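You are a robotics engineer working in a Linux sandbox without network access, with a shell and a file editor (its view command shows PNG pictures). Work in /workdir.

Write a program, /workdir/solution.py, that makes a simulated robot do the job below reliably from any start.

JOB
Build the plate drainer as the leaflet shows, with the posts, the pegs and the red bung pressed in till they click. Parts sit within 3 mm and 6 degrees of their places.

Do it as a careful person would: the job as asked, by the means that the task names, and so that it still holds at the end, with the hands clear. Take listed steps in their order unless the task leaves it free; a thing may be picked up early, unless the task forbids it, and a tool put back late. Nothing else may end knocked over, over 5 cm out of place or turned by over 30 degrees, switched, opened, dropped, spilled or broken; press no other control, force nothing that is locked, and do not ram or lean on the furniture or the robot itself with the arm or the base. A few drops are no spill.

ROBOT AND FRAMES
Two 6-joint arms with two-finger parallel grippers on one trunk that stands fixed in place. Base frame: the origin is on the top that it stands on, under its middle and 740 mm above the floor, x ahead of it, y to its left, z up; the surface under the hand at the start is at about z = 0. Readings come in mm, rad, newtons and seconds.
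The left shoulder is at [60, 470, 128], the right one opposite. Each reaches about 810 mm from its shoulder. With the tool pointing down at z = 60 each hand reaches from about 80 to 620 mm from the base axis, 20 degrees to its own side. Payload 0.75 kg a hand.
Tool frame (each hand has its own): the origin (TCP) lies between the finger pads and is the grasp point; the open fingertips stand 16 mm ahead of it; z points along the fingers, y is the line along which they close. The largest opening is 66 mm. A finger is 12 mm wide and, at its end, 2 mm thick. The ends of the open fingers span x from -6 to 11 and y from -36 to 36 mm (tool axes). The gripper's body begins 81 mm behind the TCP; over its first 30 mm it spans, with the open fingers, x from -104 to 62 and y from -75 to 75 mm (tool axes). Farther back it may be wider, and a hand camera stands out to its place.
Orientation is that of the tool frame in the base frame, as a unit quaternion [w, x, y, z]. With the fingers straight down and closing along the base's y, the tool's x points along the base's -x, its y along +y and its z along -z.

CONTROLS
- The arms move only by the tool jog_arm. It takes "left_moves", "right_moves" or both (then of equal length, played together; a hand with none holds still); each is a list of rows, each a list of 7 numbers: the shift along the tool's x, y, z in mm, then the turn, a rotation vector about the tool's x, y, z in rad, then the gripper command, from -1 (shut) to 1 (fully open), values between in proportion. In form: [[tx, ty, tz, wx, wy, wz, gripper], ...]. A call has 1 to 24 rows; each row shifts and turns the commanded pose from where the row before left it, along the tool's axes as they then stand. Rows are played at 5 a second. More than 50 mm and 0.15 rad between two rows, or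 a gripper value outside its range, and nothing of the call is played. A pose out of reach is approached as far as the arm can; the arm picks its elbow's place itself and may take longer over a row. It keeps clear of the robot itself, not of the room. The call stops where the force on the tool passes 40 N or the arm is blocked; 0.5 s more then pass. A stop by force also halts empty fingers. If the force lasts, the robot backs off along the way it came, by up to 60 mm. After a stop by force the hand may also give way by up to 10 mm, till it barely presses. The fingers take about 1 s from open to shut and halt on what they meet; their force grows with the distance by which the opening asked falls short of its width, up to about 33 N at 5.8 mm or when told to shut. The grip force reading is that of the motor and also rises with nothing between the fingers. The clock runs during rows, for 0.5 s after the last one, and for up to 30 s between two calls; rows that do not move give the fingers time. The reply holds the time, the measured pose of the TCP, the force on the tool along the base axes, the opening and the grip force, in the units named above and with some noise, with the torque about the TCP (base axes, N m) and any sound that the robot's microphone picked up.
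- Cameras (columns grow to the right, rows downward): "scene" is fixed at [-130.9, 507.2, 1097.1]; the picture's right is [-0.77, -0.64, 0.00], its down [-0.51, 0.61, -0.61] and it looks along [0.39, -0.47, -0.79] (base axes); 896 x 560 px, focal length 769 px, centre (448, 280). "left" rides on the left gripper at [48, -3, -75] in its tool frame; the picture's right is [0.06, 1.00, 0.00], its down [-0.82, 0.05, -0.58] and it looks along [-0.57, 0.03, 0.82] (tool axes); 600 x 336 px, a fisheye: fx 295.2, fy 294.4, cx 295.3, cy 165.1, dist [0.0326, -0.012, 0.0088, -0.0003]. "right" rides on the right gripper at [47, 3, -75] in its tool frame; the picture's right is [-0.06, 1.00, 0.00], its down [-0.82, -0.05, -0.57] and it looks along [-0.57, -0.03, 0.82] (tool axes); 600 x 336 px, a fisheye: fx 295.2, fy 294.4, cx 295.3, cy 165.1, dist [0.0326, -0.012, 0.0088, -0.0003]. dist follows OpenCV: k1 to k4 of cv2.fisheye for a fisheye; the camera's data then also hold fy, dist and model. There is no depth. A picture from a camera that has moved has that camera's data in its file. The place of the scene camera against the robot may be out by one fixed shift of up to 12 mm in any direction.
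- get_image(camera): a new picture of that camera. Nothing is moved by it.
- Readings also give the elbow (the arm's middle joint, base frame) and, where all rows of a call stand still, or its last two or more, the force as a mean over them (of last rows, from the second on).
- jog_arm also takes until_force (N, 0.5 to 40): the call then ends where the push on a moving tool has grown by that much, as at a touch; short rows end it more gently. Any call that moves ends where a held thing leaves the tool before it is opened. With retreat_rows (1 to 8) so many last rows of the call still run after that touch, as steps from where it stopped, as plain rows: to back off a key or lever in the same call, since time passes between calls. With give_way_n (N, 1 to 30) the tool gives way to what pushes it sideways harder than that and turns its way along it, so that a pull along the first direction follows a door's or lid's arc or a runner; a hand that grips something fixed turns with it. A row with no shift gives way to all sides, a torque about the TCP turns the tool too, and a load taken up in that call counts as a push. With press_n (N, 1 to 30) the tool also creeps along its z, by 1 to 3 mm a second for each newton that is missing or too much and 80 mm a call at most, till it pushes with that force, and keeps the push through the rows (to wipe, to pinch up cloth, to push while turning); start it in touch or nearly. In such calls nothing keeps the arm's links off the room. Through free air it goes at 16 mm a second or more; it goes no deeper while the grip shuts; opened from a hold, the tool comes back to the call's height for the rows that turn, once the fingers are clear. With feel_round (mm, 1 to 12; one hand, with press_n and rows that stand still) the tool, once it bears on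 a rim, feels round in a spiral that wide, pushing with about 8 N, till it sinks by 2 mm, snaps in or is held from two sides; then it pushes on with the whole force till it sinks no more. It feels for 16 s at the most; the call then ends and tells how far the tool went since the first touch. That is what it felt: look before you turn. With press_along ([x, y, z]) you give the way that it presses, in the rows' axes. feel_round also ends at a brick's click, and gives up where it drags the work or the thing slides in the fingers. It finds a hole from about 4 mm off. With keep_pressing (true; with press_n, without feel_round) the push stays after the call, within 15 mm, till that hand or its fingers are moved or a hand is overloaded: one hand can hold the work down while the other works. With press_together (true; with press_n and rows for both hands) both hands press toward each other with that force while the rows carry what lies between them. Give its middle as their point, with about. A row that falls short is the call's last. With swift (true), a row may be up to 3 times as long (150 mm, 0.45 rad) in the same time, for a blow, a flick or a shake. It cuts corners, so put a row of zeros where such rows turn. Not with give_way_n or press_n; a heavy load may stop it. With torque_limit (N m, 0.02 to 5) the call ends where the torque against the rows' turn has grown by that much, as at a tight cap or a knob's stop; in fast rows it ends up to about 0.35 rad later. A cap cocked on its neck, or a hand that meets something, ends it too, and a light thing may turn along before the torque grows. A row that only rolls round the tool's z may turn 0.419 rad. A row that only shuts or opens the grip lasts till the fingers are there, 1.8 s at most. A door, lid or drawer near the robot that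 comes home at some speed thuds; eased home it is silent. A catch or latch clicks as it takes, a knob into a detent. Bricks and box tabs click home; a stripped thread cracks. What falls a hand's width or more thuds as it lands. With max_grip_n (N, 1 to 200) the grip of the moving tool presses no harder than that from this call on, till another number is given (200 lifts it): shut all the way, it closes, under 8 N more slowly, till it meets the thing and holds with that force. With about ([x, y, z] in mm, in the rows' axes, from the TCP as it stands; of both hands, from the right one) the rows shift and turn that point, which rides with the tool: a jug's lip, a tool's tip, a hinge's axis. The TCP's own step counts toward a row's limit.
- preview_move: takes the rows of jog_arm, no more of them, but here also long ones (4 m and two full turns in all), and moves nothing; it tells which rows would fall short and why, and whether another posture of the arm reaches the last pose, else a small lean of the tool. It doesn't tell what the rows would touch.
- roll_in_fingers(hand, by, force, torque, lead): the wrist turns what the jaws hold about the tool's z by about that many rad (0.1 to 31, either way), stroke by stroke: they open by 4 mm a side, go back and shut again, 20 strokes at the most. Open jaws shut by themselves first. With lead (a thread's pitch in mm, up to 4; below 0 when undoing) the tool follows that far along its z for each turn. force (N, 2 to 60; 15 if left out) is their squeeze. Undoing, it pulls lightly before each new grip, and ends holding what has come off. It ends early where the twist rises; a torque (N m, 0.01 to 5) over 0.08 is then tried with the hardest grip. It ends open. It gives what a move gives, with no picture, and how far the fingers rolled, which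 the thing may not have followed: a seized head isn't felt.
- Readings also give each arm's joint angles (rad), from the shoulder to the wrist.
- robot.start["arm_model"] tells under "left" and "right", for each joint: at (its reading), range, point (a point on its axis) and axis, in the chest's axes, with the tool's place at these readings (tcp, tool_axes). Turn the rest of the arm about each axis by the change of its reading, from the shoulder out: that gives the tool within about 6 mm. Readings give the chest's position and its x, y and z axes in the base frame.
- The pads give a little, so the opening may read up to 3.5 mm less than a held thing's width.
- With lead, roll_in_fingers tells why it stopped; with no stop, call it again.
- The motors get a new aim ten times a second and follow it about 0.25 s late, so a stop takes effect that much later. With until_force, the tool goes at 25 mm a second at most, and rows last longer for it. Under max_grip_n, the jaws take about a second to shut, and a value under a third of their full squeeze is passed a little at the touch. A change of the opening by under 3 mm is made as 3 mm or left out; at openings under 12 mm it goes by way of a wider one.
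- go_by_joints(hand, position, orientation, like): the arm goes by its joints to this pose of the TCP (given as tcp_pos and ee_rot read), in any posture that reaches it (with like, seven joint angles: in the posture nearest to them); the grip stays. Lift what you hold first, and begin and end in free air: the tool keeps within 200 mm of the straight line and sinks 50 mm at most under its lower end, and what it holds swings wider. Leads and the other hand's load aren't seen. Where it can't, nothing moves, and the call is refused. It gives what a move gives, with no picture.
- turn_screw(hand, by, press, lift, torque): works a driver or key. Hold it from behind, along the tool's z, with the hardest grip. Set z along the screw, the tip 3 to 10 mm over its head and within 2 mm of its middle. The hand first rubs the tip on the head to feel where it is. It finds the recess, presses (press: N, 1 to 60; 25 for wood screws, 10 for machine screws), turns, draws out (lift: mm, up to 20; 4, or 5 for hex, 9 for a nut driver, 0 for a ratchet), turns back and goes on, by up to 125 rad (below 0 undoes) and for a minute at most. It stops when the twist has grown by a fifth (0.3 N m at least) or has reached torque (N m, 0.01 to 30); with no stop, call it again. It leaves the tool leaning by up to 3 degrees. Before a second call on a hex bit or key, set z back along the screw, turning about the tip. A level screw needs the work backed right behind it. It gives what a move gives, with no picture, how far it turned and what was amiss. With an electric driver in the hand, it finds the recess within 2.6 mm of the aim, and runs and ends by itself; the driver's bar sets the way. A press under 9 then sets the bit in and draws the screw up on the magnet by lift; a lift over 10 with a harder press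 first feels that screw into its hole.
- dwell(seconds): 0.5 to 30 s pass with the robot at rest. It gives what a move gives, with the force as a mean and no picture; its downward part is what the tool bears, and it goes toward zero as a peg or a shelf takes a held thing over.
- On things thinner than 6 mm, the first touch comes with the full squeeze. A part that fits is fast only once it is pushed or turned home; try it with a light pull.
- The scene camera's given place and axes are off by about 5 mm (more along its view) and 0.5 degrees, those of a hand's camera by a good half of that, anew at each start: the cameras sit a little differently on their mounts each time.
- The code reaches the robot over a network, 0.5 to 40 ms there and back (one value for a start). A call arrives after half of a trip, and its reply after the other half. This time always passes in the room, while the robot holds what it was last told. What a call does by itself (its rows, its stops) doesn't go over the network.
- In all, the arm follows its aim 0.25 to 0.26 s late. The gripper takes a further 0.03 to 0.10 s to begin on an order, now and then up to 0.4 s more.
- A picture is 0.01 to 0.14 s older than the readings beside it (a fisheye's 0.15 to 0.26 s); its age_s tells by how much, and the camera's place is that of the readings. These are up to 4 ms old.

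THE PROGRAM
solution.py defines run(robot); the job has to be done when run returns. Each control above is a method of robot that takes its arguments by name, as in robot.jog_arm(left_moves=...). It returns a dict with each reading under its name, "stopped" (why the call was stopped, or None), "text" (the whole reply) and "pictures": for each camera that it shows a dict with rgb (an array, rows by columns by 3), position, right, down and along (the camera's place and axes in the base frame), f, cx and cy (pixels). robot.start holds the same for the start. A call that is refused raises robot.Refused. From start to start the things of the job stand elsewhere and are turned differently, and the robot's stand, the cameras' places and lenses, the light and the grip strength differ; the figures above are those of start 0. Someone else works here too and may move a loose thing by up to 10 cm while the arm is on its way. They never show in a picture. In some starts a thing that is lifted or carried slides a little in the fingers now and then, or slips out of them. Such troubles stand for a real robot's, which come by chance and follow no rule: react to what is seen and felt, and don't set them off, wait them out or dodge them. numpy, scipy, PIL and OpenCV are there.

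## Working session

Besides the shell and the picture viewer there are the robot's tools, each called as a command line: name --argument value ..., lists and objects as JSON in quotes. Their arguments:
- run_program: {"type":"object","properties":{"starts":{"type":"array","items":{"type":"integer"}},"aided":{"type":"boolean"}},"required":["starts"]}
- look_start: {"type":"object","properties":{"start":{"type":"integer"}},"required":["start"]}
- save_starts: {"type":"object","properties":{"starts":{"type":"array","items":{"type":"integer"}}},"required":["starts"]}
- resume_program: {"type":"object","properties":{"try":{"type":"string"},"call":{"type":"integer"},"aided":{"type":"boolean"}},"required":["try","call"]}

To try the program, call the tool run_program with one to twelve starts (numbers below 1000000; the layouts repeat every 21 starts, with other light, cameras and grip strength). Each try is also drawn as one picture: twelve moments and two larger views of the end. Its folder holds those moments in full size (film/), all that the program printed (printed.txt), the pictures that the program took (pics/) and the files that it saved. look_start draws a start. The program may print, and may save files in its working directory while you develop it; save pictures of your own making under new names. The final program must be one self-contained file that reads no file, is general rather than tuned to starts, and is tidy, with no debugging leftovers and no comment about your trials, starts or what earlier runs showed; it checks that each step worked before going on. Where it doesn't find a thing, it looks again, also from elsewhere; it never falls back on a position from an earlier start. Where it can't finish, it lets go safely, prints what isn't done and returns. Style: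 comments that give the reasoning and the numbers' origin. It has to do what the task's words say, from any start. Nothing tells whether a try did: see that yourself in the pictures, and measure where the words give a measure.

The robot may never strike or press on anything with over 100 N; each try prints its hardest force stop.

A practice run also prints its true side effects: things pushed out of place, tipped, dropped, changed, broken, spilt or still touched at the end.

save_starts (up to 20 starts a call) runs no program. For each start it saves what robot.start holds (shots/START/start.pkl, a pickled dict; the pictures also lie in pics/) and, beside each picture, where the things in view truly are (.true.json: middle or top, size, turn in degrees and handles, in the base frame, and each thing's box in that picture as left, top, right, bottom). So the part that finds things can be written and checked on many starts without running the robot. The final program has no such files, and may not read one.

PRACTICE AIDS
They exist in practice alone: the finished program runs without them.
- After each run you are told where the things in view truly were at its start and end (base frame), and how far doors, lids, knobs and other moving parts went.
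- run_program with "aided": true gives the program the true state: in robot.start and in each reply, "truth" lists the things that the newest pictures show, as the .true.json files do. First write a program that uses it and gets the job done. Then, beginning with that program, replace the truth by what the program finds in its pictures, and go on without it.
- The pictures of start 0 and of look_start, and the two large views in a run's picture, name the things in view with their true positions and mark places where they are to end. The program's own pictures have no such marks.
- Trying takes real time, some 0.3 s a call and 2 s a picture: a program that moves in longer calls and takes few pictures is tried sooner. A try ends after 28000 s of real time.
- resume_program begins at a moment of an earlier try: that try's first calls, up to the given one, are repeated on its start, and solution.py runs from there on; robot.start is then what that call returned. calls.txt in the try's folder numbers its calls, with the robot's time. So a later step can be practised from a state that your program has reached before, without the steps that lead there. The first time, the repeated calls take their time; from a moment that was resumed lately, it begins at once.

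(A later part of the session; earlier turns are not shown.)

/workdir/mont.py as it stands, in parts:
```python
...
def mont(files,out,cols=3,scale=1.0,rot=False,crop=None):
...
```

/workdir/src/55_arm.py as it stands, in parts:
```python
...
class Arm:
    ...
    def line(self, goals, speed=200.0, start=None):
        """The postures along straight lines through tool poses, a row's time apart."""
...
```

```bash
cd /workdir && cat dv.py mdl.py mont.py; cat solution.py | head -120
```

```text
"""Offline helpers."""
import glob,json,pickle,time,sys
for _f in sorted(glob.glob('/workdir/src/*.py')): exec(compile(open(_f).read(),_f,'exec'))
np.set_printoptions(suppress=True,linewidth=200,precision=2)
def loadpic(png):
    c=json.load(open(png[:-4]+'.json'));c['rgb']=cv2.imread(png)[...,::-1];return c
def campose(c): return pose(c['position'],Rotation.from_matrix(np.array([c['right'],c['down'],c['along']]).T).as_matrix())
def toolpose(o,side):
    q=o[side+'_ee_rot'];return pose(o[side+'_tcp_pos'],Rotation.from_quat([*q[1:],q[0]]).as_matrix())
def runpics(run):
    log=pickle.load(open(run+'/log.pkl','rb'));last=log[0][2];out=[]
    for i,(n,k,o) in enumerate(log):
        if 'left_tcp_pos' in o:last=o
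        if n=='get_image':
            c=dict(o['pictures'][k['camera']]);c['rgb']=cv2.imread(f"{run}/im/{i:04d}_{k['camera']}.png")[...,::-1]
            out.append((i,k['camera'],c,last))
    return out
def overlay(ph,items,s=3,crop=None,gamma=0.8,mask=True):
    im=cv2.resize((255*(np.clip(ph.rgb,0,255)/255)**gamma).astype(np.uint8),None,fx=s,fy=s,interpolation=cv2.INTER_CUBIC)[...,::-1].copy()
    if mask:
        cs,_=cv2.findContours(cv2.resize(ph.clear,None,fx=s,fy=s,interpolation=cv2.INTER_NEAREST),cv2.RETR_LIST,cv2.CHAIN_APPROX_SIMPLE);cv2.drawContours(im,cs,-1,(255,0,255),1)
    for it in items:
        sh,pl=it[:2];oth=[x[:2] for x in items if x is not it]
        p,px,n,c,num=ph.edges(sh,pl,oth)
        oe=it[2][num] if len(it)>2 and it[2] is not None else np.ones(len(num))
        for a,b,w in zip(px,n,oe):
            a=(a+0.5)*s-0.5;t=b[::-1]*(1,-1)*max(1,s*0.7)
            cv2.line(im,tuple(((a-t)*16).astype(int)),tuple(((a+t)*16).astype(int)),(0,255,0) if w>0.3 else (0,0,255),1,cv2.LINE_AA,4)
    if crop:im=im[int(crop[1]*s):int(crop[3]*s),int(crop[0]*s):int(crop[2]*s)]
    return im
def tile(ims,out,cols=2):
    h=max(i.shape[0] for i in ims);w=max(i.shape[1] for i in ims);M=np.zeros((h*((len(ims)+cols-1)//cols),w*min(cols,len(ims)),3),np.uint8)
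    for k,i in enumerate(ims):M[k//cols*h:k//cols*h+i.shape[0],k%cols*w:k%cols*w+i.shape[1]]=i
    cv2.imwrite('/workdir/v/'+out+'.png',M)
def triang(obs):
    A=np.zeros((3,3));b=np.zeros(3)
    for o,d in obs:
        M=np.eye(3)-np.outer(d,d);A+=M;b+=M@o
    return np.linalg.solve(A,b)
def bundle(build,par,views,free,doubt,iters=4,reach=3.0,shared=False,psig=2.0,verbose=True):
    """views: list of dict(ph,place,guess,others,arg). Refines model parameters and poses together."""
    par=dict(par);hold=np.linalg.inv(doubt);nf=len(free)
    for it in range(iters):
        nv=1 if shared else len(views);H=np.zeros((nf+6*nv,)*2);g=np.zeros(nf+6*nv);sup=[];res=[]
        cache={}
        for k,v in enumerate(views):
            arg=v.get('arg',())
            if arg not in cache:cache[arg]=(build(par,*arg),[build({**par,n:par[n]+1e-3},*arg) for n in free])
            sh,shs=cache[arg];ph=v['ph'];pl=v['place'];eye=inverse(pl)[:3,3]
            p,px,n,c,num=ph.edges(sh,pl,v.get('others',()))
            if len(p)<6:continue
            rows=np.einsum('ni,nij->nj',n,ph.slopes(pl,p));J=np.zeros((len(p),len(g)))
            for j,s2 in enumerate(shs):
                if len(s2.samples)!=len(sh.samples):continue
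                p2,_,_,_,n2=s2.facing(eye);full=np.full((len(sh.samples),3),np.nan);full[n2]=p2
                J[:,j]=np.nan_to_num(dots(rows[:,:3],(full[num]-p)/1e-3))
            o=nf+(0 if shared else 6*k);J[:,o:o+6]=rows
            wh,cl=ph.crossings(px,n,c,reach);w=cl*np.exp(-0.5*(wh/(reach*0.45))**2);b=np.arange(len(p)),w.argmax(1);w=w[b];r=wh[b]
            H+=(J.T*w)@J;g+=J.T@(w*r);sup.append(w.mean());res.append(np.sqrt((w*r*r).sum()/w.sum()))
            oe=np.full(len(sh.samples),np.nan);oe[num]=w;v['on']=oe
            if not shared or k==0:H[o:o+6,o:o+6]+=hold;g[o:o+6]-=hold@six_of(inverse(v['guess'])@pl)
        H[:nf,:nf]+=np.eye(nf)/psig**2;d=np.linalg.solve(H+1e-9*np.eye(len(H)),g)
        for j,n in enumerate(free):par[n]+=d[j]
        for k,v in enumerate(views):o=nf+(0 if shared else 6*k);v['place']=v['place']@nudge(d[o:o+6])
    sd=np.sqrt(np.diag(np.linalg.inv(H+1e-9*np.eye(len(H))))[:nf])
    if verbose:print('support %.2f rms %.2f'%(np.mean(sup),np.mean(res)),' '.join(f'{n}={par[n]:.2f}({s:.2f})' for n,s in zip(free,sd)))
    return par
from dv import *
def finger_shape(gap):
    s=Shape()
    for side in (1,-1):
        m,o=np.array([1,side,1]),side*gap/2*Y
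        for a,b,inward in (((8.8,3.1,14.9),(14.9,18,-16.9),(0,0,-1)),((7.8,-0.1,15.9),(-0.7,-0.1,15.9),(0,1,0)),((-0.7,-0.1,15.9),(-20.7,5.5,-36.9),(0,1,0))):
            s.add(*s.between(a*m+o,b*m+o,1.5),[.5,0,-.9],-np.array([.5,0,-.9])-inward*m,0,DARK)
    return s
HULLS=[np.array([(8.5,0,16),(-1,0,16),(8.8,2.5,16),(21,32,-47),(-28,7.5,-57),(-22,45,-57),(15,8,-57)]),
       np.array([(x,y,z) for y in (6,26) for x,z in((29,-52),(26,-46),(18,-46),(24,-62),(10,-70))])]
def photo(c,o,s,mount):
    ph=Photo(c);g=o[s+'_finger_gap']
    for side in(1,-1):
        for h in HULLS:ph.cover(moved(inverse(mount),(h+[0,g/2,0])*[1,side,1]),3)
    return ph
def mount_of(run,s):
    c=loadpic(f'{run}/pics/000_{s}.png');o=pickle.load(open(run+'/log.pkl','rb'))[0][2]
    pl=inverse(campose(c))@toolpose(o,s);f=Photo(c).search(finger_shape(o[s+'_finger_gap']),pl,spread(2.5,.4),tries=1500)
    return inverse(f.place)
def socket(s,x,y,top,outer,mouth,bore,floor,depth=None):
    c=np.array([x,y,top]);d=mouth-bore if depth is None else depth
    s.ring(c,outer,(0,1),(1,0),BRIGHT,16)
    s.ring(c-d*Z,bore,(-1,1),(-1,0),BRIGHT,12)
    s.outline((x,y,floor+2),c-2*Z,outer,ANY,6)
    s.solid_bar((x,y,0),c-(d+0.5)*Z,outer)
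def base_shape(p):
    s=Shape();fl=p['floor']
    s.frame(p['hx'],p['hy'],p['rim'],Z,1,BLUISH,step=7)
    s.frame(p['hx']-p['wall'],p['hy']-p['wall'],p['rim'],Z,-1,BRIGHT,step=7)
    s.frame(p['hx'],p['hy'],0,-Z,1,BLUISH,step=9)
    s.solid_walls(p['hx'],p['hy'],p['wall'],p['rim']);s.solid_box((-p['hx'],-p['hy'],0),(p['hx'],p['hy'],fl))
    for i in range(6):
        for sg in(1,-1):socket(s,p['x0']+i*p['pitch'],sg*p['hoop_y']+p['hoop_c'],p['ht'],p['ho'],p['hm'],p['hb'],fl,p['hd'])
    for i in range(5):
        x=p['x0']+(i+.5)*p['pitch']
        for sg in(1,-1):s.line((x+sg*p['rw'],-55,p['rz']),(x+sg*p['rw'],55,p['rz']),Z,sg*X,BRIGHT,12)
    for x in(p['p0'],p['p1']):socket(s,x,p['py'],p['pt'],p['po'],p['pm'],p['pb'],fl,p['pd'])
    for a in(1,-1):
        for b in(1,-1):socket(s,a*p['cx'],b*p['cy'],p['ct'],p['co'],p['cm'],p['cb'],fl,p['cd'])
    socket(s,p['bx'],p['by'],p['bt'],p['bo'],p['bm'],p['bb'],fl,p['bd'])
    c=(p['fx'],p['fy'])
    s.frame(p['fhx'],p['fhy'],p['ft'],Z,1,BRIGHT,c);s.frame(p['fhx']-p['fw'],p['fhy']-p['fw'],p['ft'],Z,-1,BRIGHT,c)
    s.solid_walls(p['fhx'],p['fhy'],p['fw'],p['ft'],c)
    return s
import sys,glob
from PIL import Image
def mont(files,out,cols=3,scale=1.0,rot=False,crop=None):
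    ims=[Image.open(f).convert('RGB') for f in files]
    if crop: ims=[i.crop(crop) for i in ims]
    if rot: ims=[i.rotate(180) for i in ims]
    w,h=[int(x*scale) for x in ims[0].size]
    M=Image.new('RGB',(w*min(cols,len(ims)),h*((len(ims)+cols-1)//cols)))
    for k,i in enumerate(ims): M.paste(i.resize((w,h),Image.LANCZOS),((k%cols)*w,(k//cols)*h))
    M.save(out)
import numpy as np, pickle
from scipy.spatial.transform import Rotation as Rot
def q2R(q): return Rot.from_quat([q[1],q[2],q[3],q[0]]).as_matrix()
def R2q(R):
    q=Rot.from_matrix(R).as_quat(); return [float(q[3]),float(q[0]),float(q[1]),float(q[2])]
def rv(v): return Rot.from_rotvec(v).as_matrix()
DOWN=np.diag([-1.,1,-1])
def ori(yaw=0,pitch=0,roll=0):
    return rv([0,0,np.radians(yaw)])@rv([0,-np.radians(pitch),0])@rv([np.radians(roll),0,0])@DOWN
class Arm:
    def __init__(s,robot,side):
        s.r=robot;s.side=side;s.g=1.0;s.take(robot.start)
    def take(s,o):
        s.o=o;s.p=np.array(o[s.side+'_tcp_pos']);s.R=q2R(o[s.side+'_ee_rot']);s.f=np.array(o[s.side+'_contact_force']);s.gap=o[s.side+'_finger_gap']
    def jog(s,rows,**k):
        o=s.r.jog_arm(**{s.side+'_moves':[[float(x) for x in r] for r in rows]},**k);s.take(o);return o
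    def rows(s,p,R,step=40,ang=0.14,g=None):
        if g is not None:s.g=g
        d=np.array(p)-s.p;w=Rot.from_matrix(s.R.T@R).as_rotvec()
        n=int(max(1,np.ceil(np.linalg.norm(d)/step),np.ceil(np.linalg.norm(w)/ang)))
        return [[*((s.R@rv(w*i/n)).T@d/n),*(w/n),s.g] for i in range(n)]
    def move(s,p,R,step=40,g=None,**k):
        rows=s.rows(p,R,step,g=g)
        for i in range(0,len(rows),24):o=s.jog(rows[i:i+24],**k)
        e=s.p-p;a=np.degrees(Rot.from_matrix(s.R@R.T).as_rotvec())
        print(s.side,'move',np.round(p),'err',e.round(1),a.round(1),'f',s.f,o['stopped'],'t',o['clock'])
        return o
    def pic(s):
        o=s.r.get_image(camera=s.side);return o['pictures'][s.side]
class Rec:
    """Development wrapper: records every call and reply."""
    def __init__(s,robot):
        import time
        s._r=robot;s.start=robot.start;s.Refused=robot.Refused;s.log=[('start',{},s._strip(robot.start))];s._t=time.time()
    def _strip(s,o):
        o=dict(o);o['pictures']={c:{k:v for k,v in p.items() if k!='rgb'} for c,p in o.get('pictures',{}).items()};return o
    def __getattr__(s,n):
        def f(**k):
            o=getattr(s._r,n)(**k);s.log.append((n,k,s._strip(o)))
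            for c,p in o.get('pictures',{}).items():
                import cv2,os
                os.makedirs('im',exist_ok=True);cv2.imwrite(f'im/{len(s.log)-1:04d}_{c}.png',p['rgb'][...,::-1])
            return o
        return f
    def save(s):
        import pickle,time
        pickle.dump(s.log,open('log.pkl','wb'));print('real time',round(time.time()-s._t))
def run(robot):
    robot=Rec(robot)
    try: go(robot)
    finally: robot.save()
def go(robot):
    L=Arm(robot,'left');A=Arm(robot,'right')
    print(robot.preview_move(right_moves=[[0,0,0,0,0,0,1],[-900,0,0,0,0,0,1]])['text'])
    o=robot.go_by_joints(hand='left',position=[250,300,260],orientation=R2q(ori(-30)));L.take(o);print(o['text'][:200])
    o=robot.go_by_joints(hand='right',position=[380,-200,180],orientation=R2q(ori(0)));A.take(o)
    rng=np.random.default_rng(0)
    n=0
    while n<26:
        R=ori(rng.uniform(-40,110),rng.uniform(-20,35),rng.uniform(-30,30))
        t=np.array([411,-190,16])+rng.uniform(-1,1,3)*[40,80,0]
        d=R@np.array([-0.57+0.82*.3,0,0.82+0.57*.3]);d/=np.linalg.norm(d)
        p=t-d*rng.uniform(170,290)-R@np.array([47.5,0,-75])
        w=p-200*R[:,2]
        if p[2]<110 or p[0]>440 or w[0]>440 or np.linalg.norm(w-[60,-470,128])>570 or (p[1]<-300 and p[2]<170):continue
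        A.move(p,R);A.jog([[0,0,0,0,0,0,1]]);A.pic();n+=1
    A.move([390,-190,110],ori(0,-10));A.move([390,-190,110],ori(0,-10))
    for ax,st in((1,3),(2,-3),(5,.015),(3,.015)):
        for sg in (1,-1):
            for k in range(6):
                r=[0]*6+[1];r[ax]=st*sg
                A.jog([r,[0]*6+[1]])
                if k%2==1:A.pic()
    A.move([260,-60,200],ori(0,0))
    for g in (1,0.5,0,-0.5,-1):
        A.jog([[0]*6+[g]]*3);print(g,A.gap);A.pic()
    A.g=0
    A.move([260,-60,200],ori(0,0))
    L.move([270,200,290],ori(-90,50));L.pic()
    A.move([260,-80,200],ori(90,0));L.pic()
```

View /workdir/start0/pics/000_scene.png

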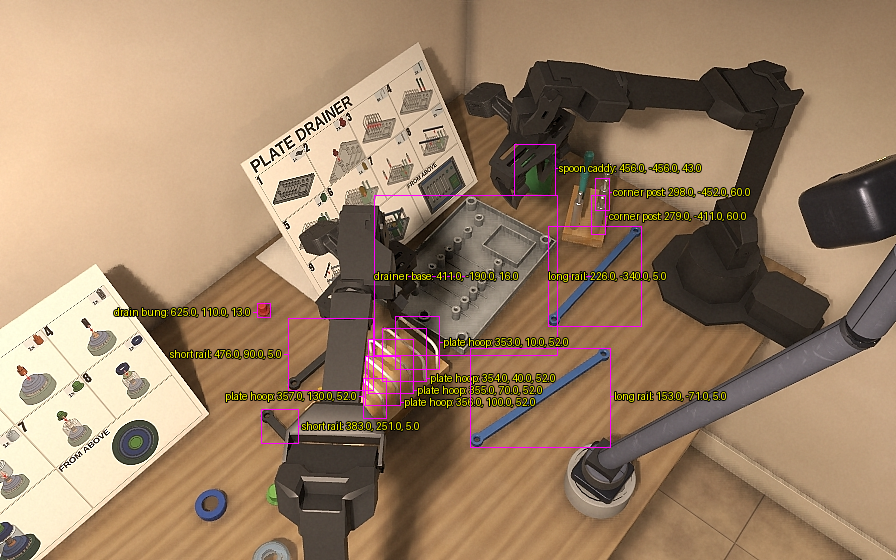

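```bash
cd /workdir && ls runs/004_start0 runs/004_start0/pics | head -80; ls shots/0 shots/0/pics; python3 -c "
import json
for t in json.load(open('shots/0/pics/000_scene.true.json')): print(t)
" | cut -c1-300; ls v
```

```text
runs/004_start0:
calls.txt
film
film.png
pics
printed.txt
solution.py

runs/004_start0/pics:
000_left.json
000_left.png
000_right.json
000_right.png
000_scene.json
000_scene.png
026_right.json
026_right.png
029_right.json
029_right.png
035_right.json
035_right.png
041_right.json
041_right.png
047_right.json
047_right.png
050_right.json
050_right.png
056_right.json
056_right.png
062_right.json
062_right.png
065_right.json
065_right.png
071_right.json
071_right.png
075_right.json
075_right.png
078_right.json
078_right.png
084_right.json
084_right.png
088_right.json
088_right.png
094_left.json
094_left.png
097_left.json
097_left.png
103_left.json
103_left.png
109_left.json
109_left.png
112_left.json
112_left.png
118_left.json
118_left.png
shots/0:
pics
start.pkl

shots/0/pics:
000_left.json
000_left.png
000_left.true.json
000_right.json
000_right.png
000_right.true.json
000_scene.json
000_scene.png
000_scene.true.json
time_s
things
a.png
b.png
c.png
sc0.png
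sc12.png
sc16.png
sc4.png
sc8.png
scall.png
```

```bash
cd /workdir && python3 -c "
from mont import *
fs=sorted(glob.glob('runs/004_start0/pics/*_right.png')+glob.glob('runs/004_start0/pics/*_left.png'))[2:]
mont(fs[:10],'v/a.png',3,1.0);mont(fs[10:],'v/b.png',3,1.0)
"; python3 - <<'E'
import json,glob
for s in range(20):
    seen={}
    for f in glob.glob(f'/workdir/shots/{s}/pics/*.true.json'):
        for t in json.load(open(f))['things']:
            seen[(t['name'],tuple(t.get('middle',t.get('top'))))]=t
    if s==0:
        for t in seen.values():print(t)
E
```

```text
Traceback (most recent call last):
  File "<stdin>", line 6, in <module>
TypeError: 'NoneType' object is not iterable
```

View /workdir/v/a.png

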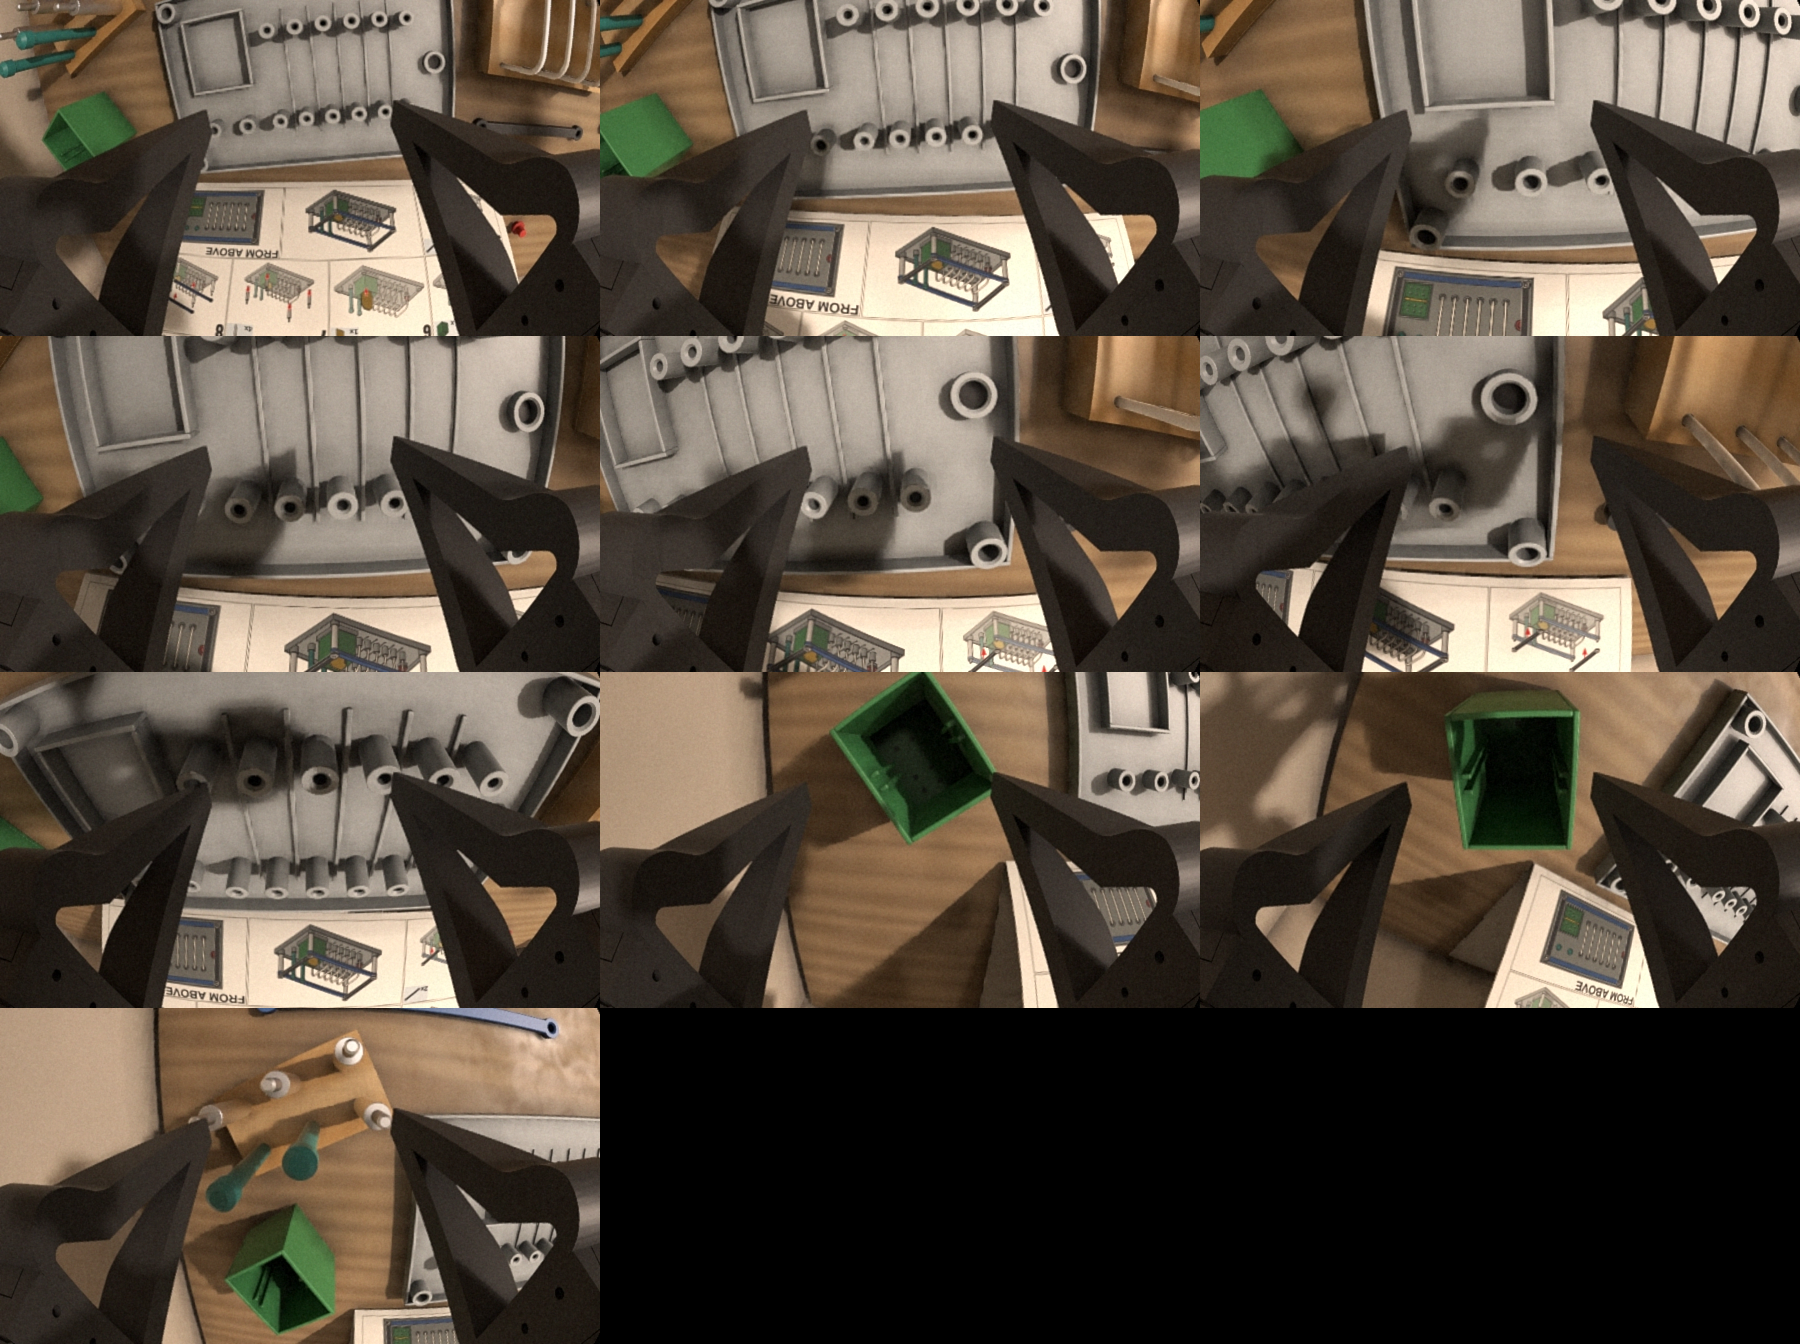

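View /workdir/v/b.png

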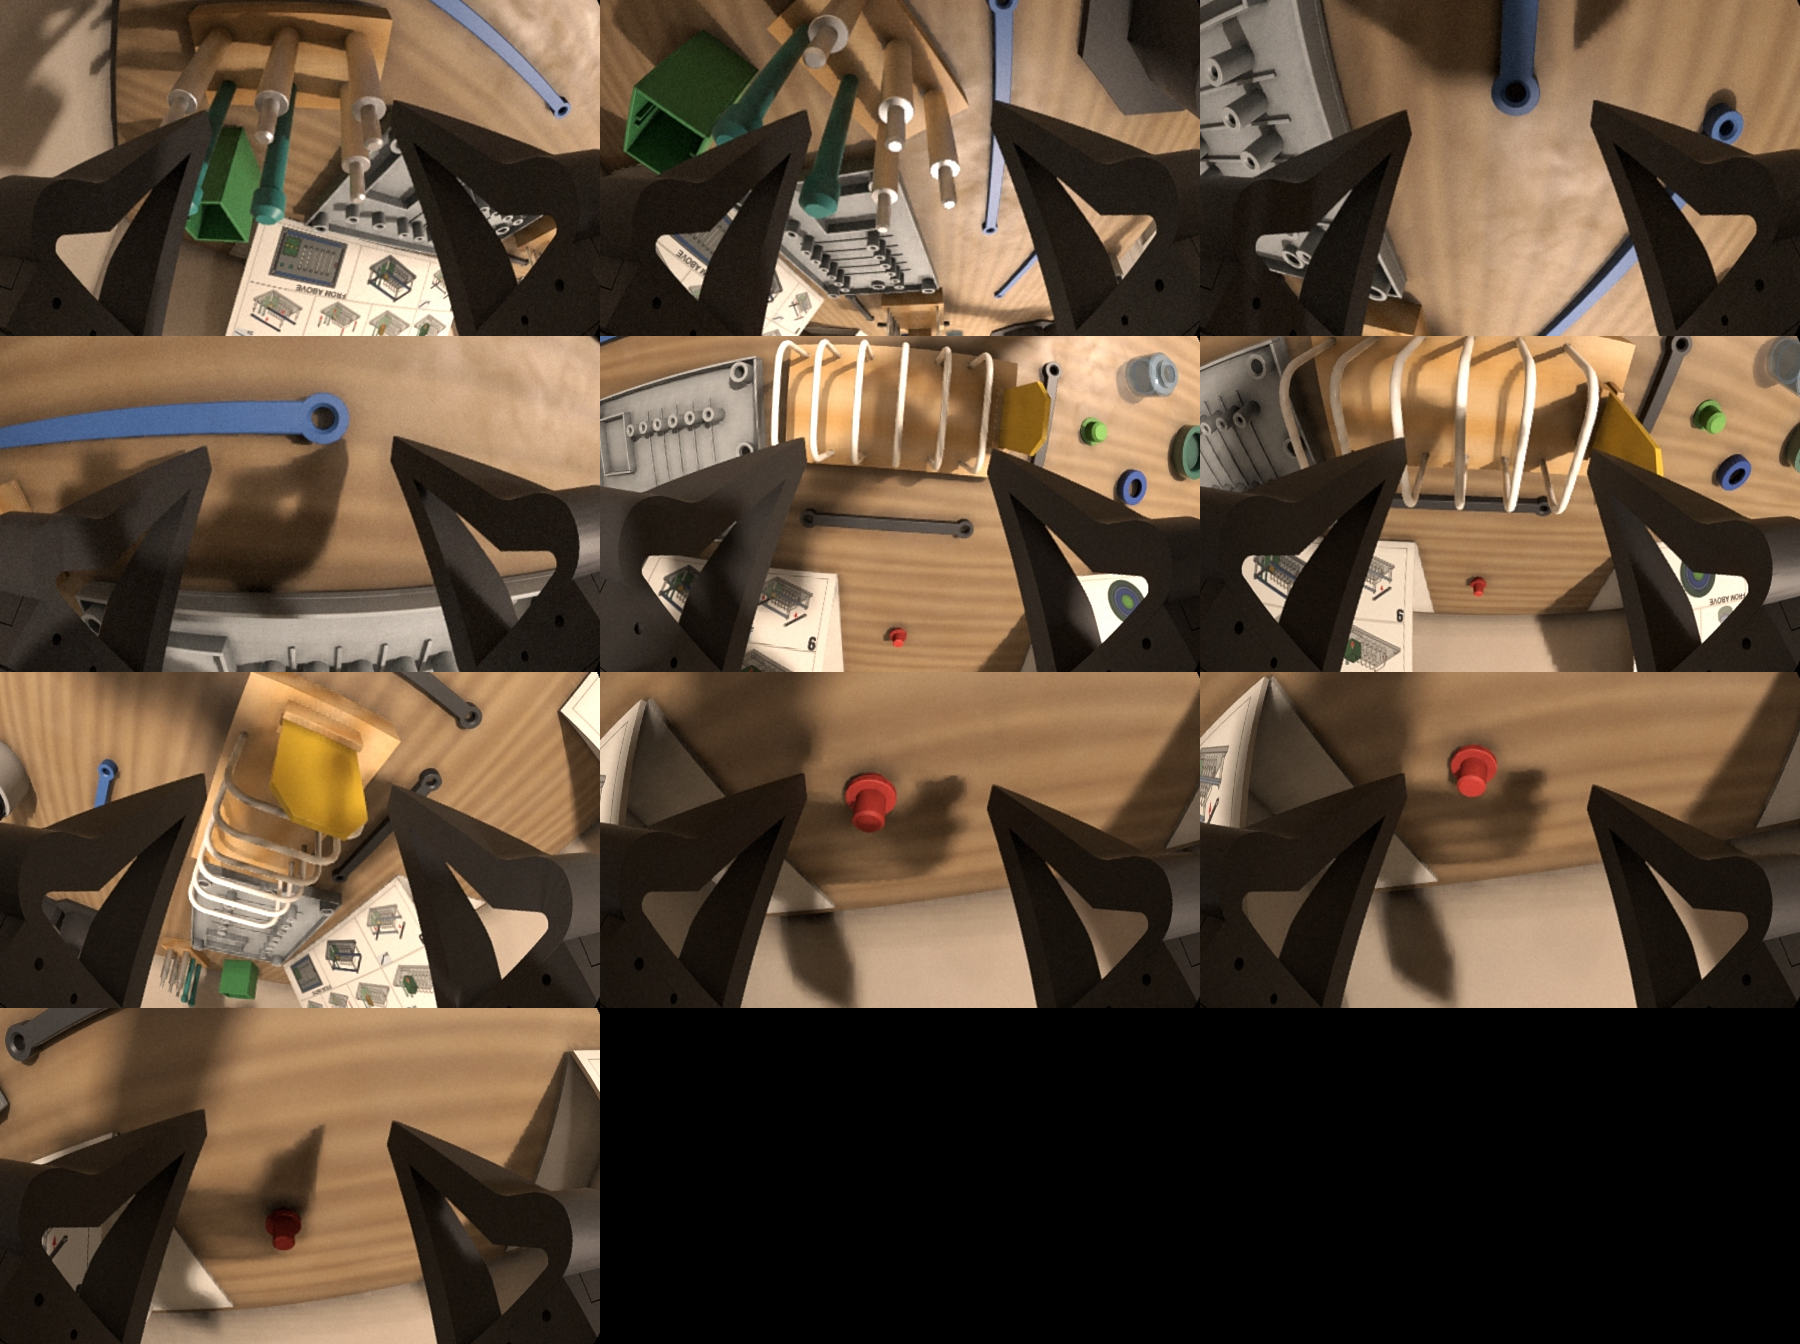

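```bash
cd /workdir && cat > lay.py <<'E'
import json,glob,numpy as np,cv2
def things(s):
    seen={}
    for f in glob.glob(f'/workdir/shots/{s}/pics/*.true.json'):
        for t in json.load(open(f))['things'] or []:
            k=[k for k in t if k.startswith('middle') or k.startswith('top')][0]
            seen[(t['name'],tuple(t[k]))]=t
    return seen
if __name__=='__main__':
    for t in things(0).values():print(t)
E
python3 lay.py; cat runs/004_start0/printed.txt | tail -40 | cut -c1-250
```

```text
right move [ 356. -190.  200.] err [  0.7  -0.8 -13.8] [-1.1  1.2 -0.2] f [ 0.   1.4 -3.8] None t 41.1
right move [ 473. -456.  200.] err [-0.3 -0.2  5.7] [ 1.6 -0.3 -0.4] f [-10.5  -0.2  -3.2] None t 43.3
right move [ 473. -456.  143.] err [2.1 0.7 5.4] [ 0.2 -0.3  0.2] f [ 2.  -0.2  3.3] None t 44.2
right move [ 473. -456.  143.] err [ 0.2 -0.1 -2.3] [0.  0.1 0.2] f [3.5 0.3 3.1] None t 45.0
right move [ 448. -461.  135.] err [-0.8  1.  -7.5] [-0.6  1.   0. ] f [9.4 0.1 0.3] None t 46.6
right move [ 448. -461.  135.] err [-0.8 -0.9 -2.3] [0.1 0.1 0. ] f [ 7.4  0.7 -1.9] None t 47.4
right move [ 447. -462.  200.] err [-1.6 -0.3 -2. ] [-0.1  0.2  0. ] f [ 1.2 -0.2 -3.8] None t 48.3
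right move [ 321. -425.  200.] err [ 4.6 -1.   4.2] [ 0.2 -1.2 -0. ] f [8.1 0.5 1.2] None t 49.9
right move [ 321. -425.  173.] err [-3.5 -0.3  4.7] [ 0.1 -0.5 -0.2] f [1.9 0.3 3.1] None t 50.6
right move [ 321. -425.  173.] err [-2.3  0.3 -1. ] [0.  0.4 0. ] f [-5.  -0.1  0.2] None t 51.4
right move [ 274. -439.  138.] err [2.7 0.3 0.1] [-0.4  0.5  0.4] f [4.6 1.  2.4] None t 53.2
right move [ 274. -439.  138.] err [-0.2  0.3 -0.4] [ 0.2 -0.4 -0.1] f [4.6 0.9 2.4] None t 53.9
right move [ 299. -459.  138.] err [-2.7  1.9 -2.4] [ 0.2 -0.1 -0.2] f [-5.5  0.7 -2.8] None t 55.9
right move [ 299. -459.  138.] err [-0.7 -0.4  0.3] [ 0.2 -0.1 -0.2] f [-4.8  0.7 -3.2] None t 56.7
right move [ 298. -459.  200.] err [ 2.1 -0.5 -4.8] [0.4 0.8 0.3] f [ 0.5 -0.8 -4. ] None t 57.7
right move [ 226. -207.  200.] err [ 0.8 -3.7 -0.3] [-1.2 -0.7  0.2] f [-2.6 -5.  -3.5] None t 59.6
right move [ 226. -207.   47.] err [2.3 4.4 4.7] [ 0.2 -0.5 -0.2] f [0.9 0.5 3.6] None t 61.0
right move [ 226. -207.   47.] err [-0.1  0.7 -0.7] [ 0.2 -0.   0. ] f [0.7 2.  4. ] None t 61.7
right move [ 243. -210.   43.] err [-2.8 -2.9 -3. ] [-0.   0.4  0.5] f [-5.2 -4.8 -0.3] None t 64.7
right move [ 243. -210.   43.] err [-0.4  0.  -0.2] [-0.1  0.3 -0.3] f [-3.9 -4.  -0.5] None t 65.5
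right move [ 243. -210.  250.] err [ 1.   1.9 -7.6] [-0.8  0.3 -0.3] f [ 1.2  0.5 -4.1] None t 67.3
right move [ 300 -300  250] err [2.9 1.7 5.5] [ 0.3 -0.2  0. ] f [5.7 3.9 2.2] None t 68.4
left move [372. 100. 223.] err [ 19.  -20.6  -0.9] [-6.  -4.8  2.4] f [-15.4  13.  -10.5] stopped in row 7 (left hand): the force on the tool passed its limit at 40 N (the readings are from after the stop); the commanded pose is now the measured one 
left move [372. 100. 223.] err [ 11.7 -10.9 -12.2] [-2.3 -2.   0.9] f [ -0.9  -3.3 -14.9] None t 71.9
left move [329. 100. 140.] err [-16.2  17.3  12.9] [ 3.9  3.6 -1.6] f [  6.6 -10.4   0.6] None t 73.3
left move [329. 100. 140.] err [-2.5  3.6  8.1] [-0.7 -0.6 -0.3] f [-1.9  0.6  2.2] None t 74.1
left move [326. 104. 200.] err [  1.    0.9 -15.6] [1.2 0.5 0.3] f [-0.3  1.8 -4.9] None t 75.1
left move [340. 203. 200.] err [ 1.4 -1.6  6.3] [-0.8 -0.7  0.4] f [ 7.4 -6.6  1.2] None t 77.4
left move [340. 203. 154.] err [-1.9  0.9  8.7] [-0.8 -0.6 -0.3] f [ 0.4 -0.2  3.5] None t 78.4
left move [340. 203. 154.] err [-0.4  0.6 -0.5] [-0.   0.2 -0.1] f [0.5 0.1 4.3] None t 79.1
left move [340. 204. 200.] err [ -0.6   0.7 -14.1] [1.2 1.3 0. ] f [ 1.  -0.4 -5. ] None t 80.1
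left move [614. 114. 200.] err [-50.   14.9  12.5] [-0.   0.  -9.3] f [-4.5  4.6 -0.9] None t 82.2
left move [614. 114.  53.] err [-1.8 -0.8 -0.9] [ 0.2  0.2 -0.2] f [-14.8   9.   -0.4] None t 84.0
left move [614. 114.  53.] err [ 0.1  0.4 -0.8] [0.  0.1 0.1] f [-15.1   9.7  -1.5] None t 84.8
left move [628. 109.  55.] err [-12.9   4.6  10.4] [ -7.3 -19.4   0.1] f [-22.   15.4   1.1] None t 85.6
left move [628. 109.  55.] err [-15.1   7.   -0.3] [ -6.5 -18.1   0. ] f [ 16.9 -11.2  -1.8] stopped in row 2 (left hand): the force on the tool passed its limit at 40 N (the readings are from after the stop); the commanded pose is now the measured o
left move [613. 116. 200.] err [ -12.1    8.  -149.2] [2.4 3.7 0.2] f [ 15.1 -10.5  -1.6] stopped in row 2 (left hand): the force on the tool passed its limit at 40 N (the readings are from after the stop); the commanded pose is now the measured one 
left move [479.  10. 200.] err [ 104.8  114.3 -139.1] [ -0.1 -12.  -18.7] f [-13.8   9.   -2.7] stopped in row 2 (left hand): the force on the tool passed its limit at 40 N (the readings are from after the stop); the commanded pose is now the measure
left move [479.  10.  47.] err [ 83.3 103.9   1.5] [  0.8  -8.2 -15.3] f [ 15.5 -10.8  -0.7] stopped in row 2 (left hand): the force on the tool passed its limit at 40 N (the readings are from after the stop); the commanded pose is now the measured o
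left move [479.  10.  47.] err [ 75.5 105.7  19.6] [  1.3  -7.2 -14.1] f [-7.9  5.7  1.2] stopped in row 2 (left hand): the force on the tool passed its limit at 40 N (the readings are from after the stop); the commanded pose is now the measured one Traceback (most recent call last):
  File "/workdir/lay.py", line 10, in <module>
    for t in things(0).values():print(t)
             ~~~~~~^^^
  File "/workdir/lay.py", line 6, in things
    k=[k for k in t if k.startswith('middle') or k.startswith('top')][0]
      ~~~~~~~~~~~~~~~~~~~~~~~~~~~~~~~~~~~~~~~~~~~~~~~~~~~~~~~~~~~~~~~^^^
IndexError: list index out of range
```

```bash
cd /workdir && head -c 1200 shots/0/pics/000_scene.true.json; echo; head -c 600 shots/0/pics/000_left.true.json
```

```text
{"time_s": 0.0, "things": [{"name": "drainer base", "centre": [411.0, -190.0, 16.0], "size": [300.0, 200.0, 32.0], "yaw": -86.0, "tilt": 0, "foot_top_z": [0.0, 32.0], "box": [374, 195, 557, 355]}, {"name": "plate hoop", "centre": [358.0, 160.0, 52.0], "size": [5.0, 96.0, 95.0], "yaw": -92.0, "tilt": 0, "foot_top_z": [4.0, 99.0]}, {"name": "plate hoop", "centre": [357.0, 130.0, 52.0], "size": [5.0, 96.0, 95.0], "yaw": -92.0, "tilt": 0, "foot_top_z": [4.0, 99.0], "box": [363, 378, 386, 418]}, {"name": "plate hoop", "centre": [356.0, 100.0, 52.0], "size": [5.0, 96.0, 95.0], "yaw": -92.0, "tilt": 0, "foot_top_z": [4.0, 99.0], "box": [365, 356, 400, 405]}, {"name": "plate hoop", "centre": [355.0, 70.0, 52.0], "size": [5.0, 96.0, 95.0], "yaw": -92.0, "tilt": 0, "foot_top_z": [4.0, 99.0], "box": [368, 339, 413, 393]}, {"name": "plate hoop", "centre": [354.0, 40.0, 52.0], "size": [5.0, 96.0, 95.0], "yaw": -92.0, "tilt": 0, "foot_top_z": [4.0, 99.0], "box": [382, 328, 426, 381]}, {"name": "plate hoop", "centre": [353.0, 10.0, 52.0], "size":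 [5.0, 96.0, 95.0], "yaw": -92.0, "tilt": 0, "foot_top_z": [4.0, 99.0], "box": [395, 316, 439, 369]}, {"name": "spoon caddy", "centre": [456.0, -456.0, 4
{"time_s": 0.0, "things": [{"name": "drainer base", "centre": [411.0, -190.0, 16.0], "size": [300.0, 200.0, 32.0], "yaw": -86.0, "tilt": 0, "foot_top_z": [0.0, 32.0], "box": [-49, 1, 170, 187]}, {"name": "plate hoop", "centre": [358.0, 160.0, 52.0], "size": [5.0, 96.0, 95.0], "yaw": -92.0, "tilt": 0, "foot_top_z": [4.0, 99.0], "box": [341, 14, 392, 138]}, {"name": "plate hoop", "centre": [357.0, 130.0, 52.0], "size": [5.0, 96.0, 95.0], "yaw": -92.0, "tilt": 0, "foot_top_z": [4.0, 99.0], "box": [313, 10, 346, 137]}, {"name": "plate hoop", "centre": [356.0, 100.0, 52.0], "size": [5.0, 96.0, 95.0
```

```bash
cd /workdir && cat > lay.py <<'E'
import json,glob,numpy as np,cv2
def things(s):
    seen={}
    for f in glob.glob(f'/workdir/shots/{s}/pics/*.true.json'):
        for t in json.load(open(f))['things'] or []:
            seen[(t['name'],tuple(t['centre']))]=t
    return list(seen.values())
COL={'drainer base':(150,150,150),'plate hoop':(255,255,255),'spoon caddy':(0,200,0),'long rail':(255,120,0),'short rail':(90,90,90),'drain bung':(0,0,255),'corner post':(200,200,255)}
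def draw(s,k=0.36):
    im=np.full((int(850*k),int(1250*k),3),30,np.uint8)
    P=lambda x,y:(int((570-y)*k),int((780-x)*k))
    for x in range(0,800,100):cv2.line(im,P(x,570),P(x,-680),(50,50,50))
    for y in range(-600,600,100):cv2.line(im,P(-70,y),P(780,y),(50,50,50) if y else (80,80,80))
    for sy in(470,-470):
        cv2.circle(im,P(60,sy),int(100*k),(0,120,120));cv2.circle(im,P(60,sy),int(570*k),(0,70,70))
    cv2.circle(im,P(0,0),int(50*k),(0,120,120))
    for t in things(s):
        c=np.array(t['centre'][:2]);a=np.radians(t['yaw']);u=np.array([np.cos(a),np.sin(a)]);v=np.array([-u[1],u[0]])
        pts=[P(*(c+i*u*t['size'][0]/2+j*v*t['size'][1]/2)) for i,j in((1,1),(1,-1),(-1,-1),(-1,1))]
        cv2.polylines(im,[np.array(pts)],True,COL.get(t['name'],(0,255,255)),1,cv2.LINE_AA)
    cv2.putText(im,str(s),(5,20),0,0.6,(255,255,255));return im
if __name__=='__main__':
    print({t['name'] for s in range(20) for t in things(s)})
    cv2.imwrite('v/a.png',np.vstack([np.hstack([draw(s) for s in range(r*4,r*4+4)]) for r in range(5)]))
E
python3 lay.py
```

```text
{'caddy divider', 'long rail', 'corner post', 'spoon caddy', 'drainer base', 'plate hoop', 'drain bung', 'short rail'}
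```

View /workdir/v/a.png

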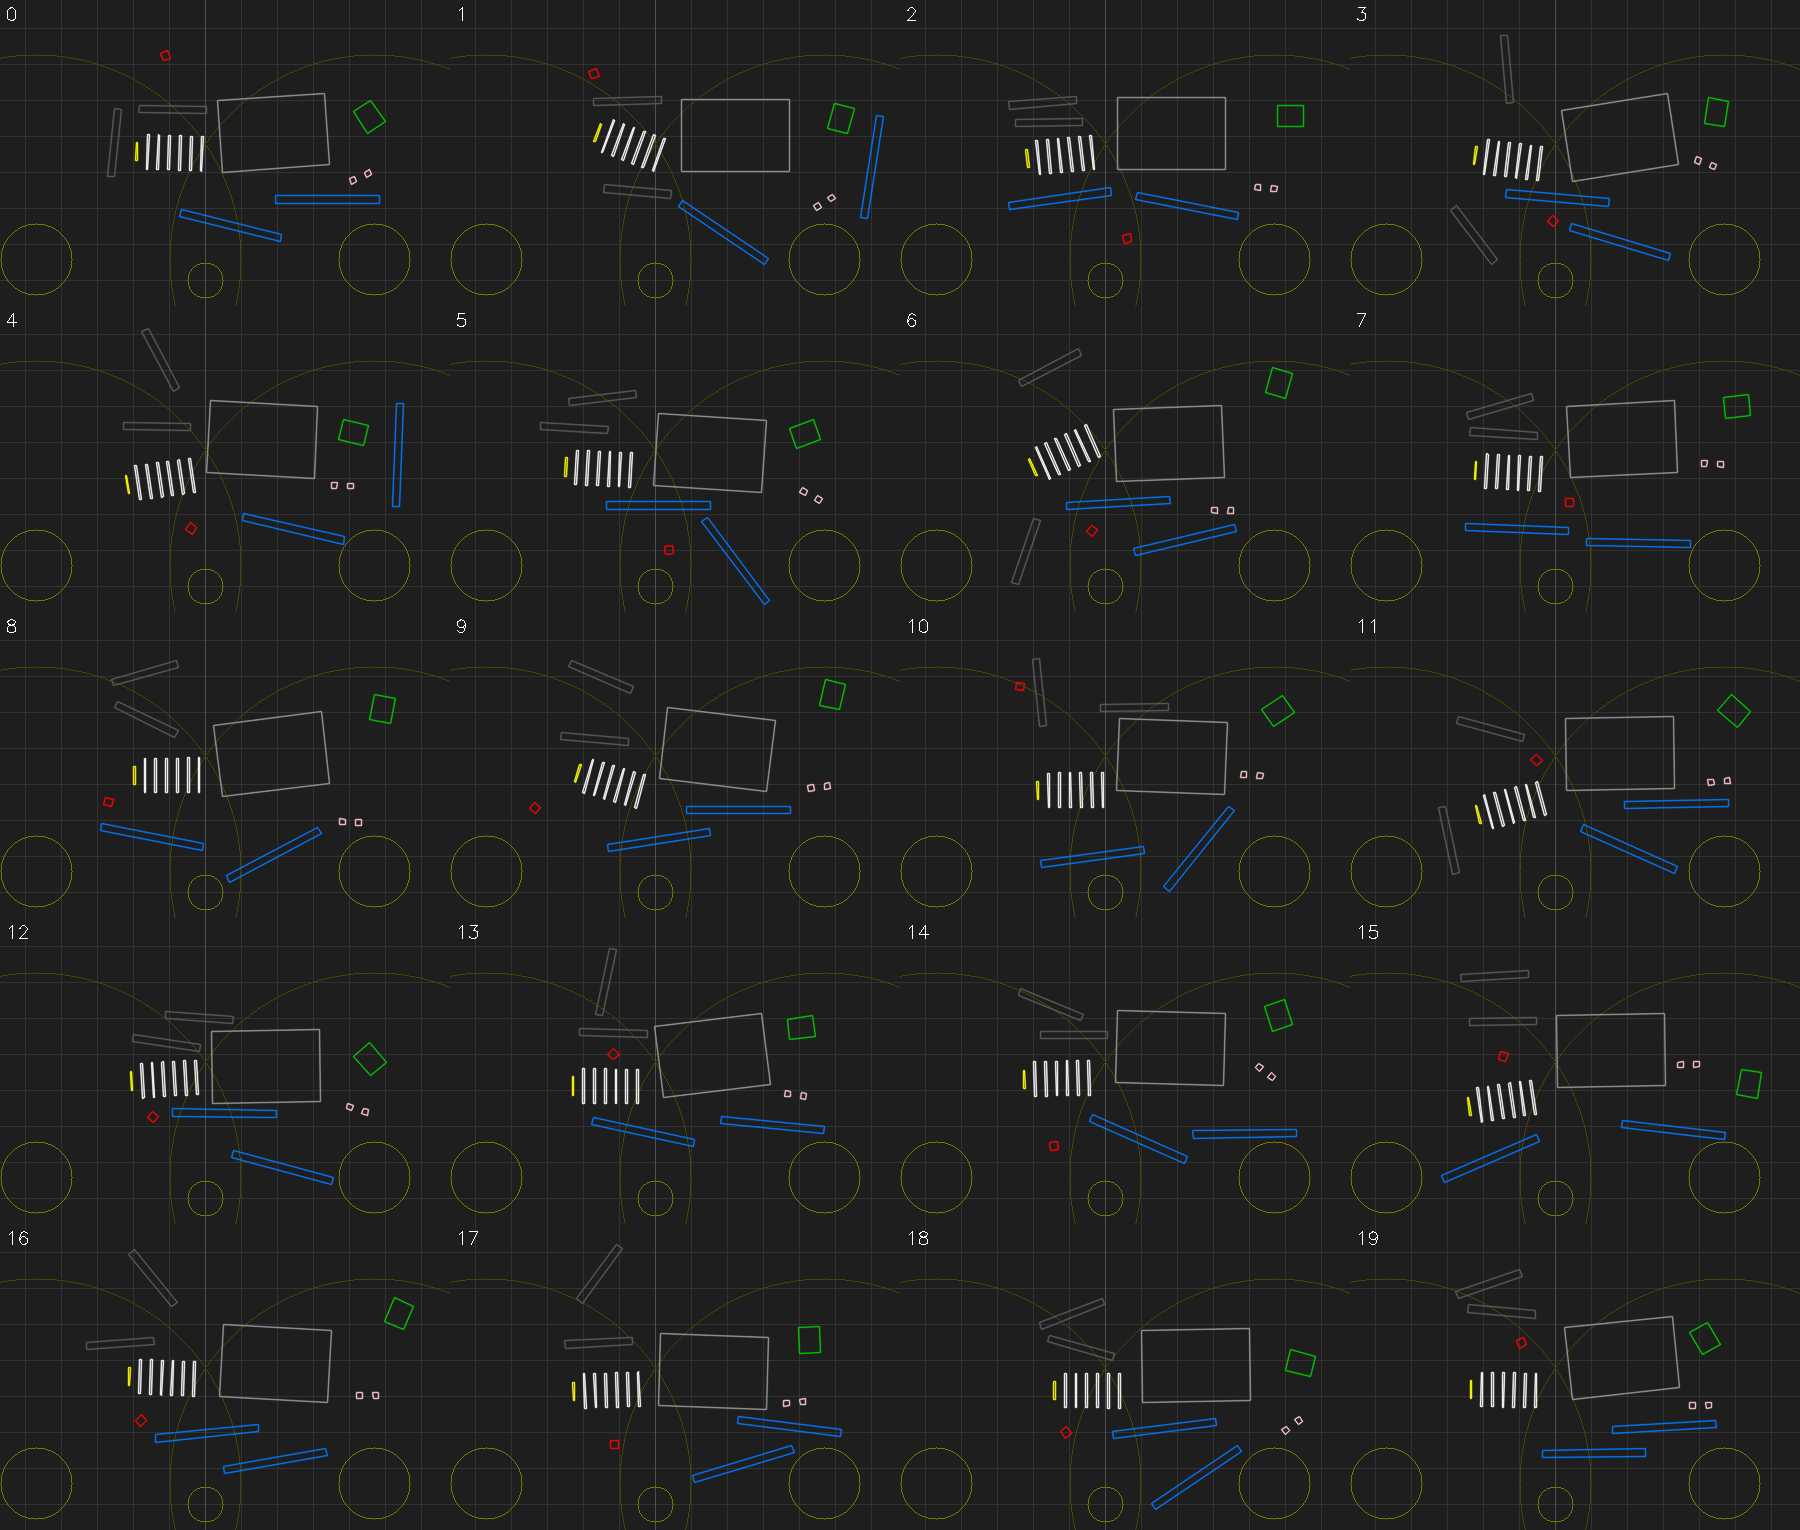

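```bash
cd /workdir && python3 -c "
from mont import *
mont([f'shots/{s}/pics/000_right.png' for s in range(20)],'v/a.png',4,0.75)
mont([f'shots/{s}/pics/000_left.png' for s in range(20)],'v/b.png',4,0.75)
"
```

```text
(no output)
```

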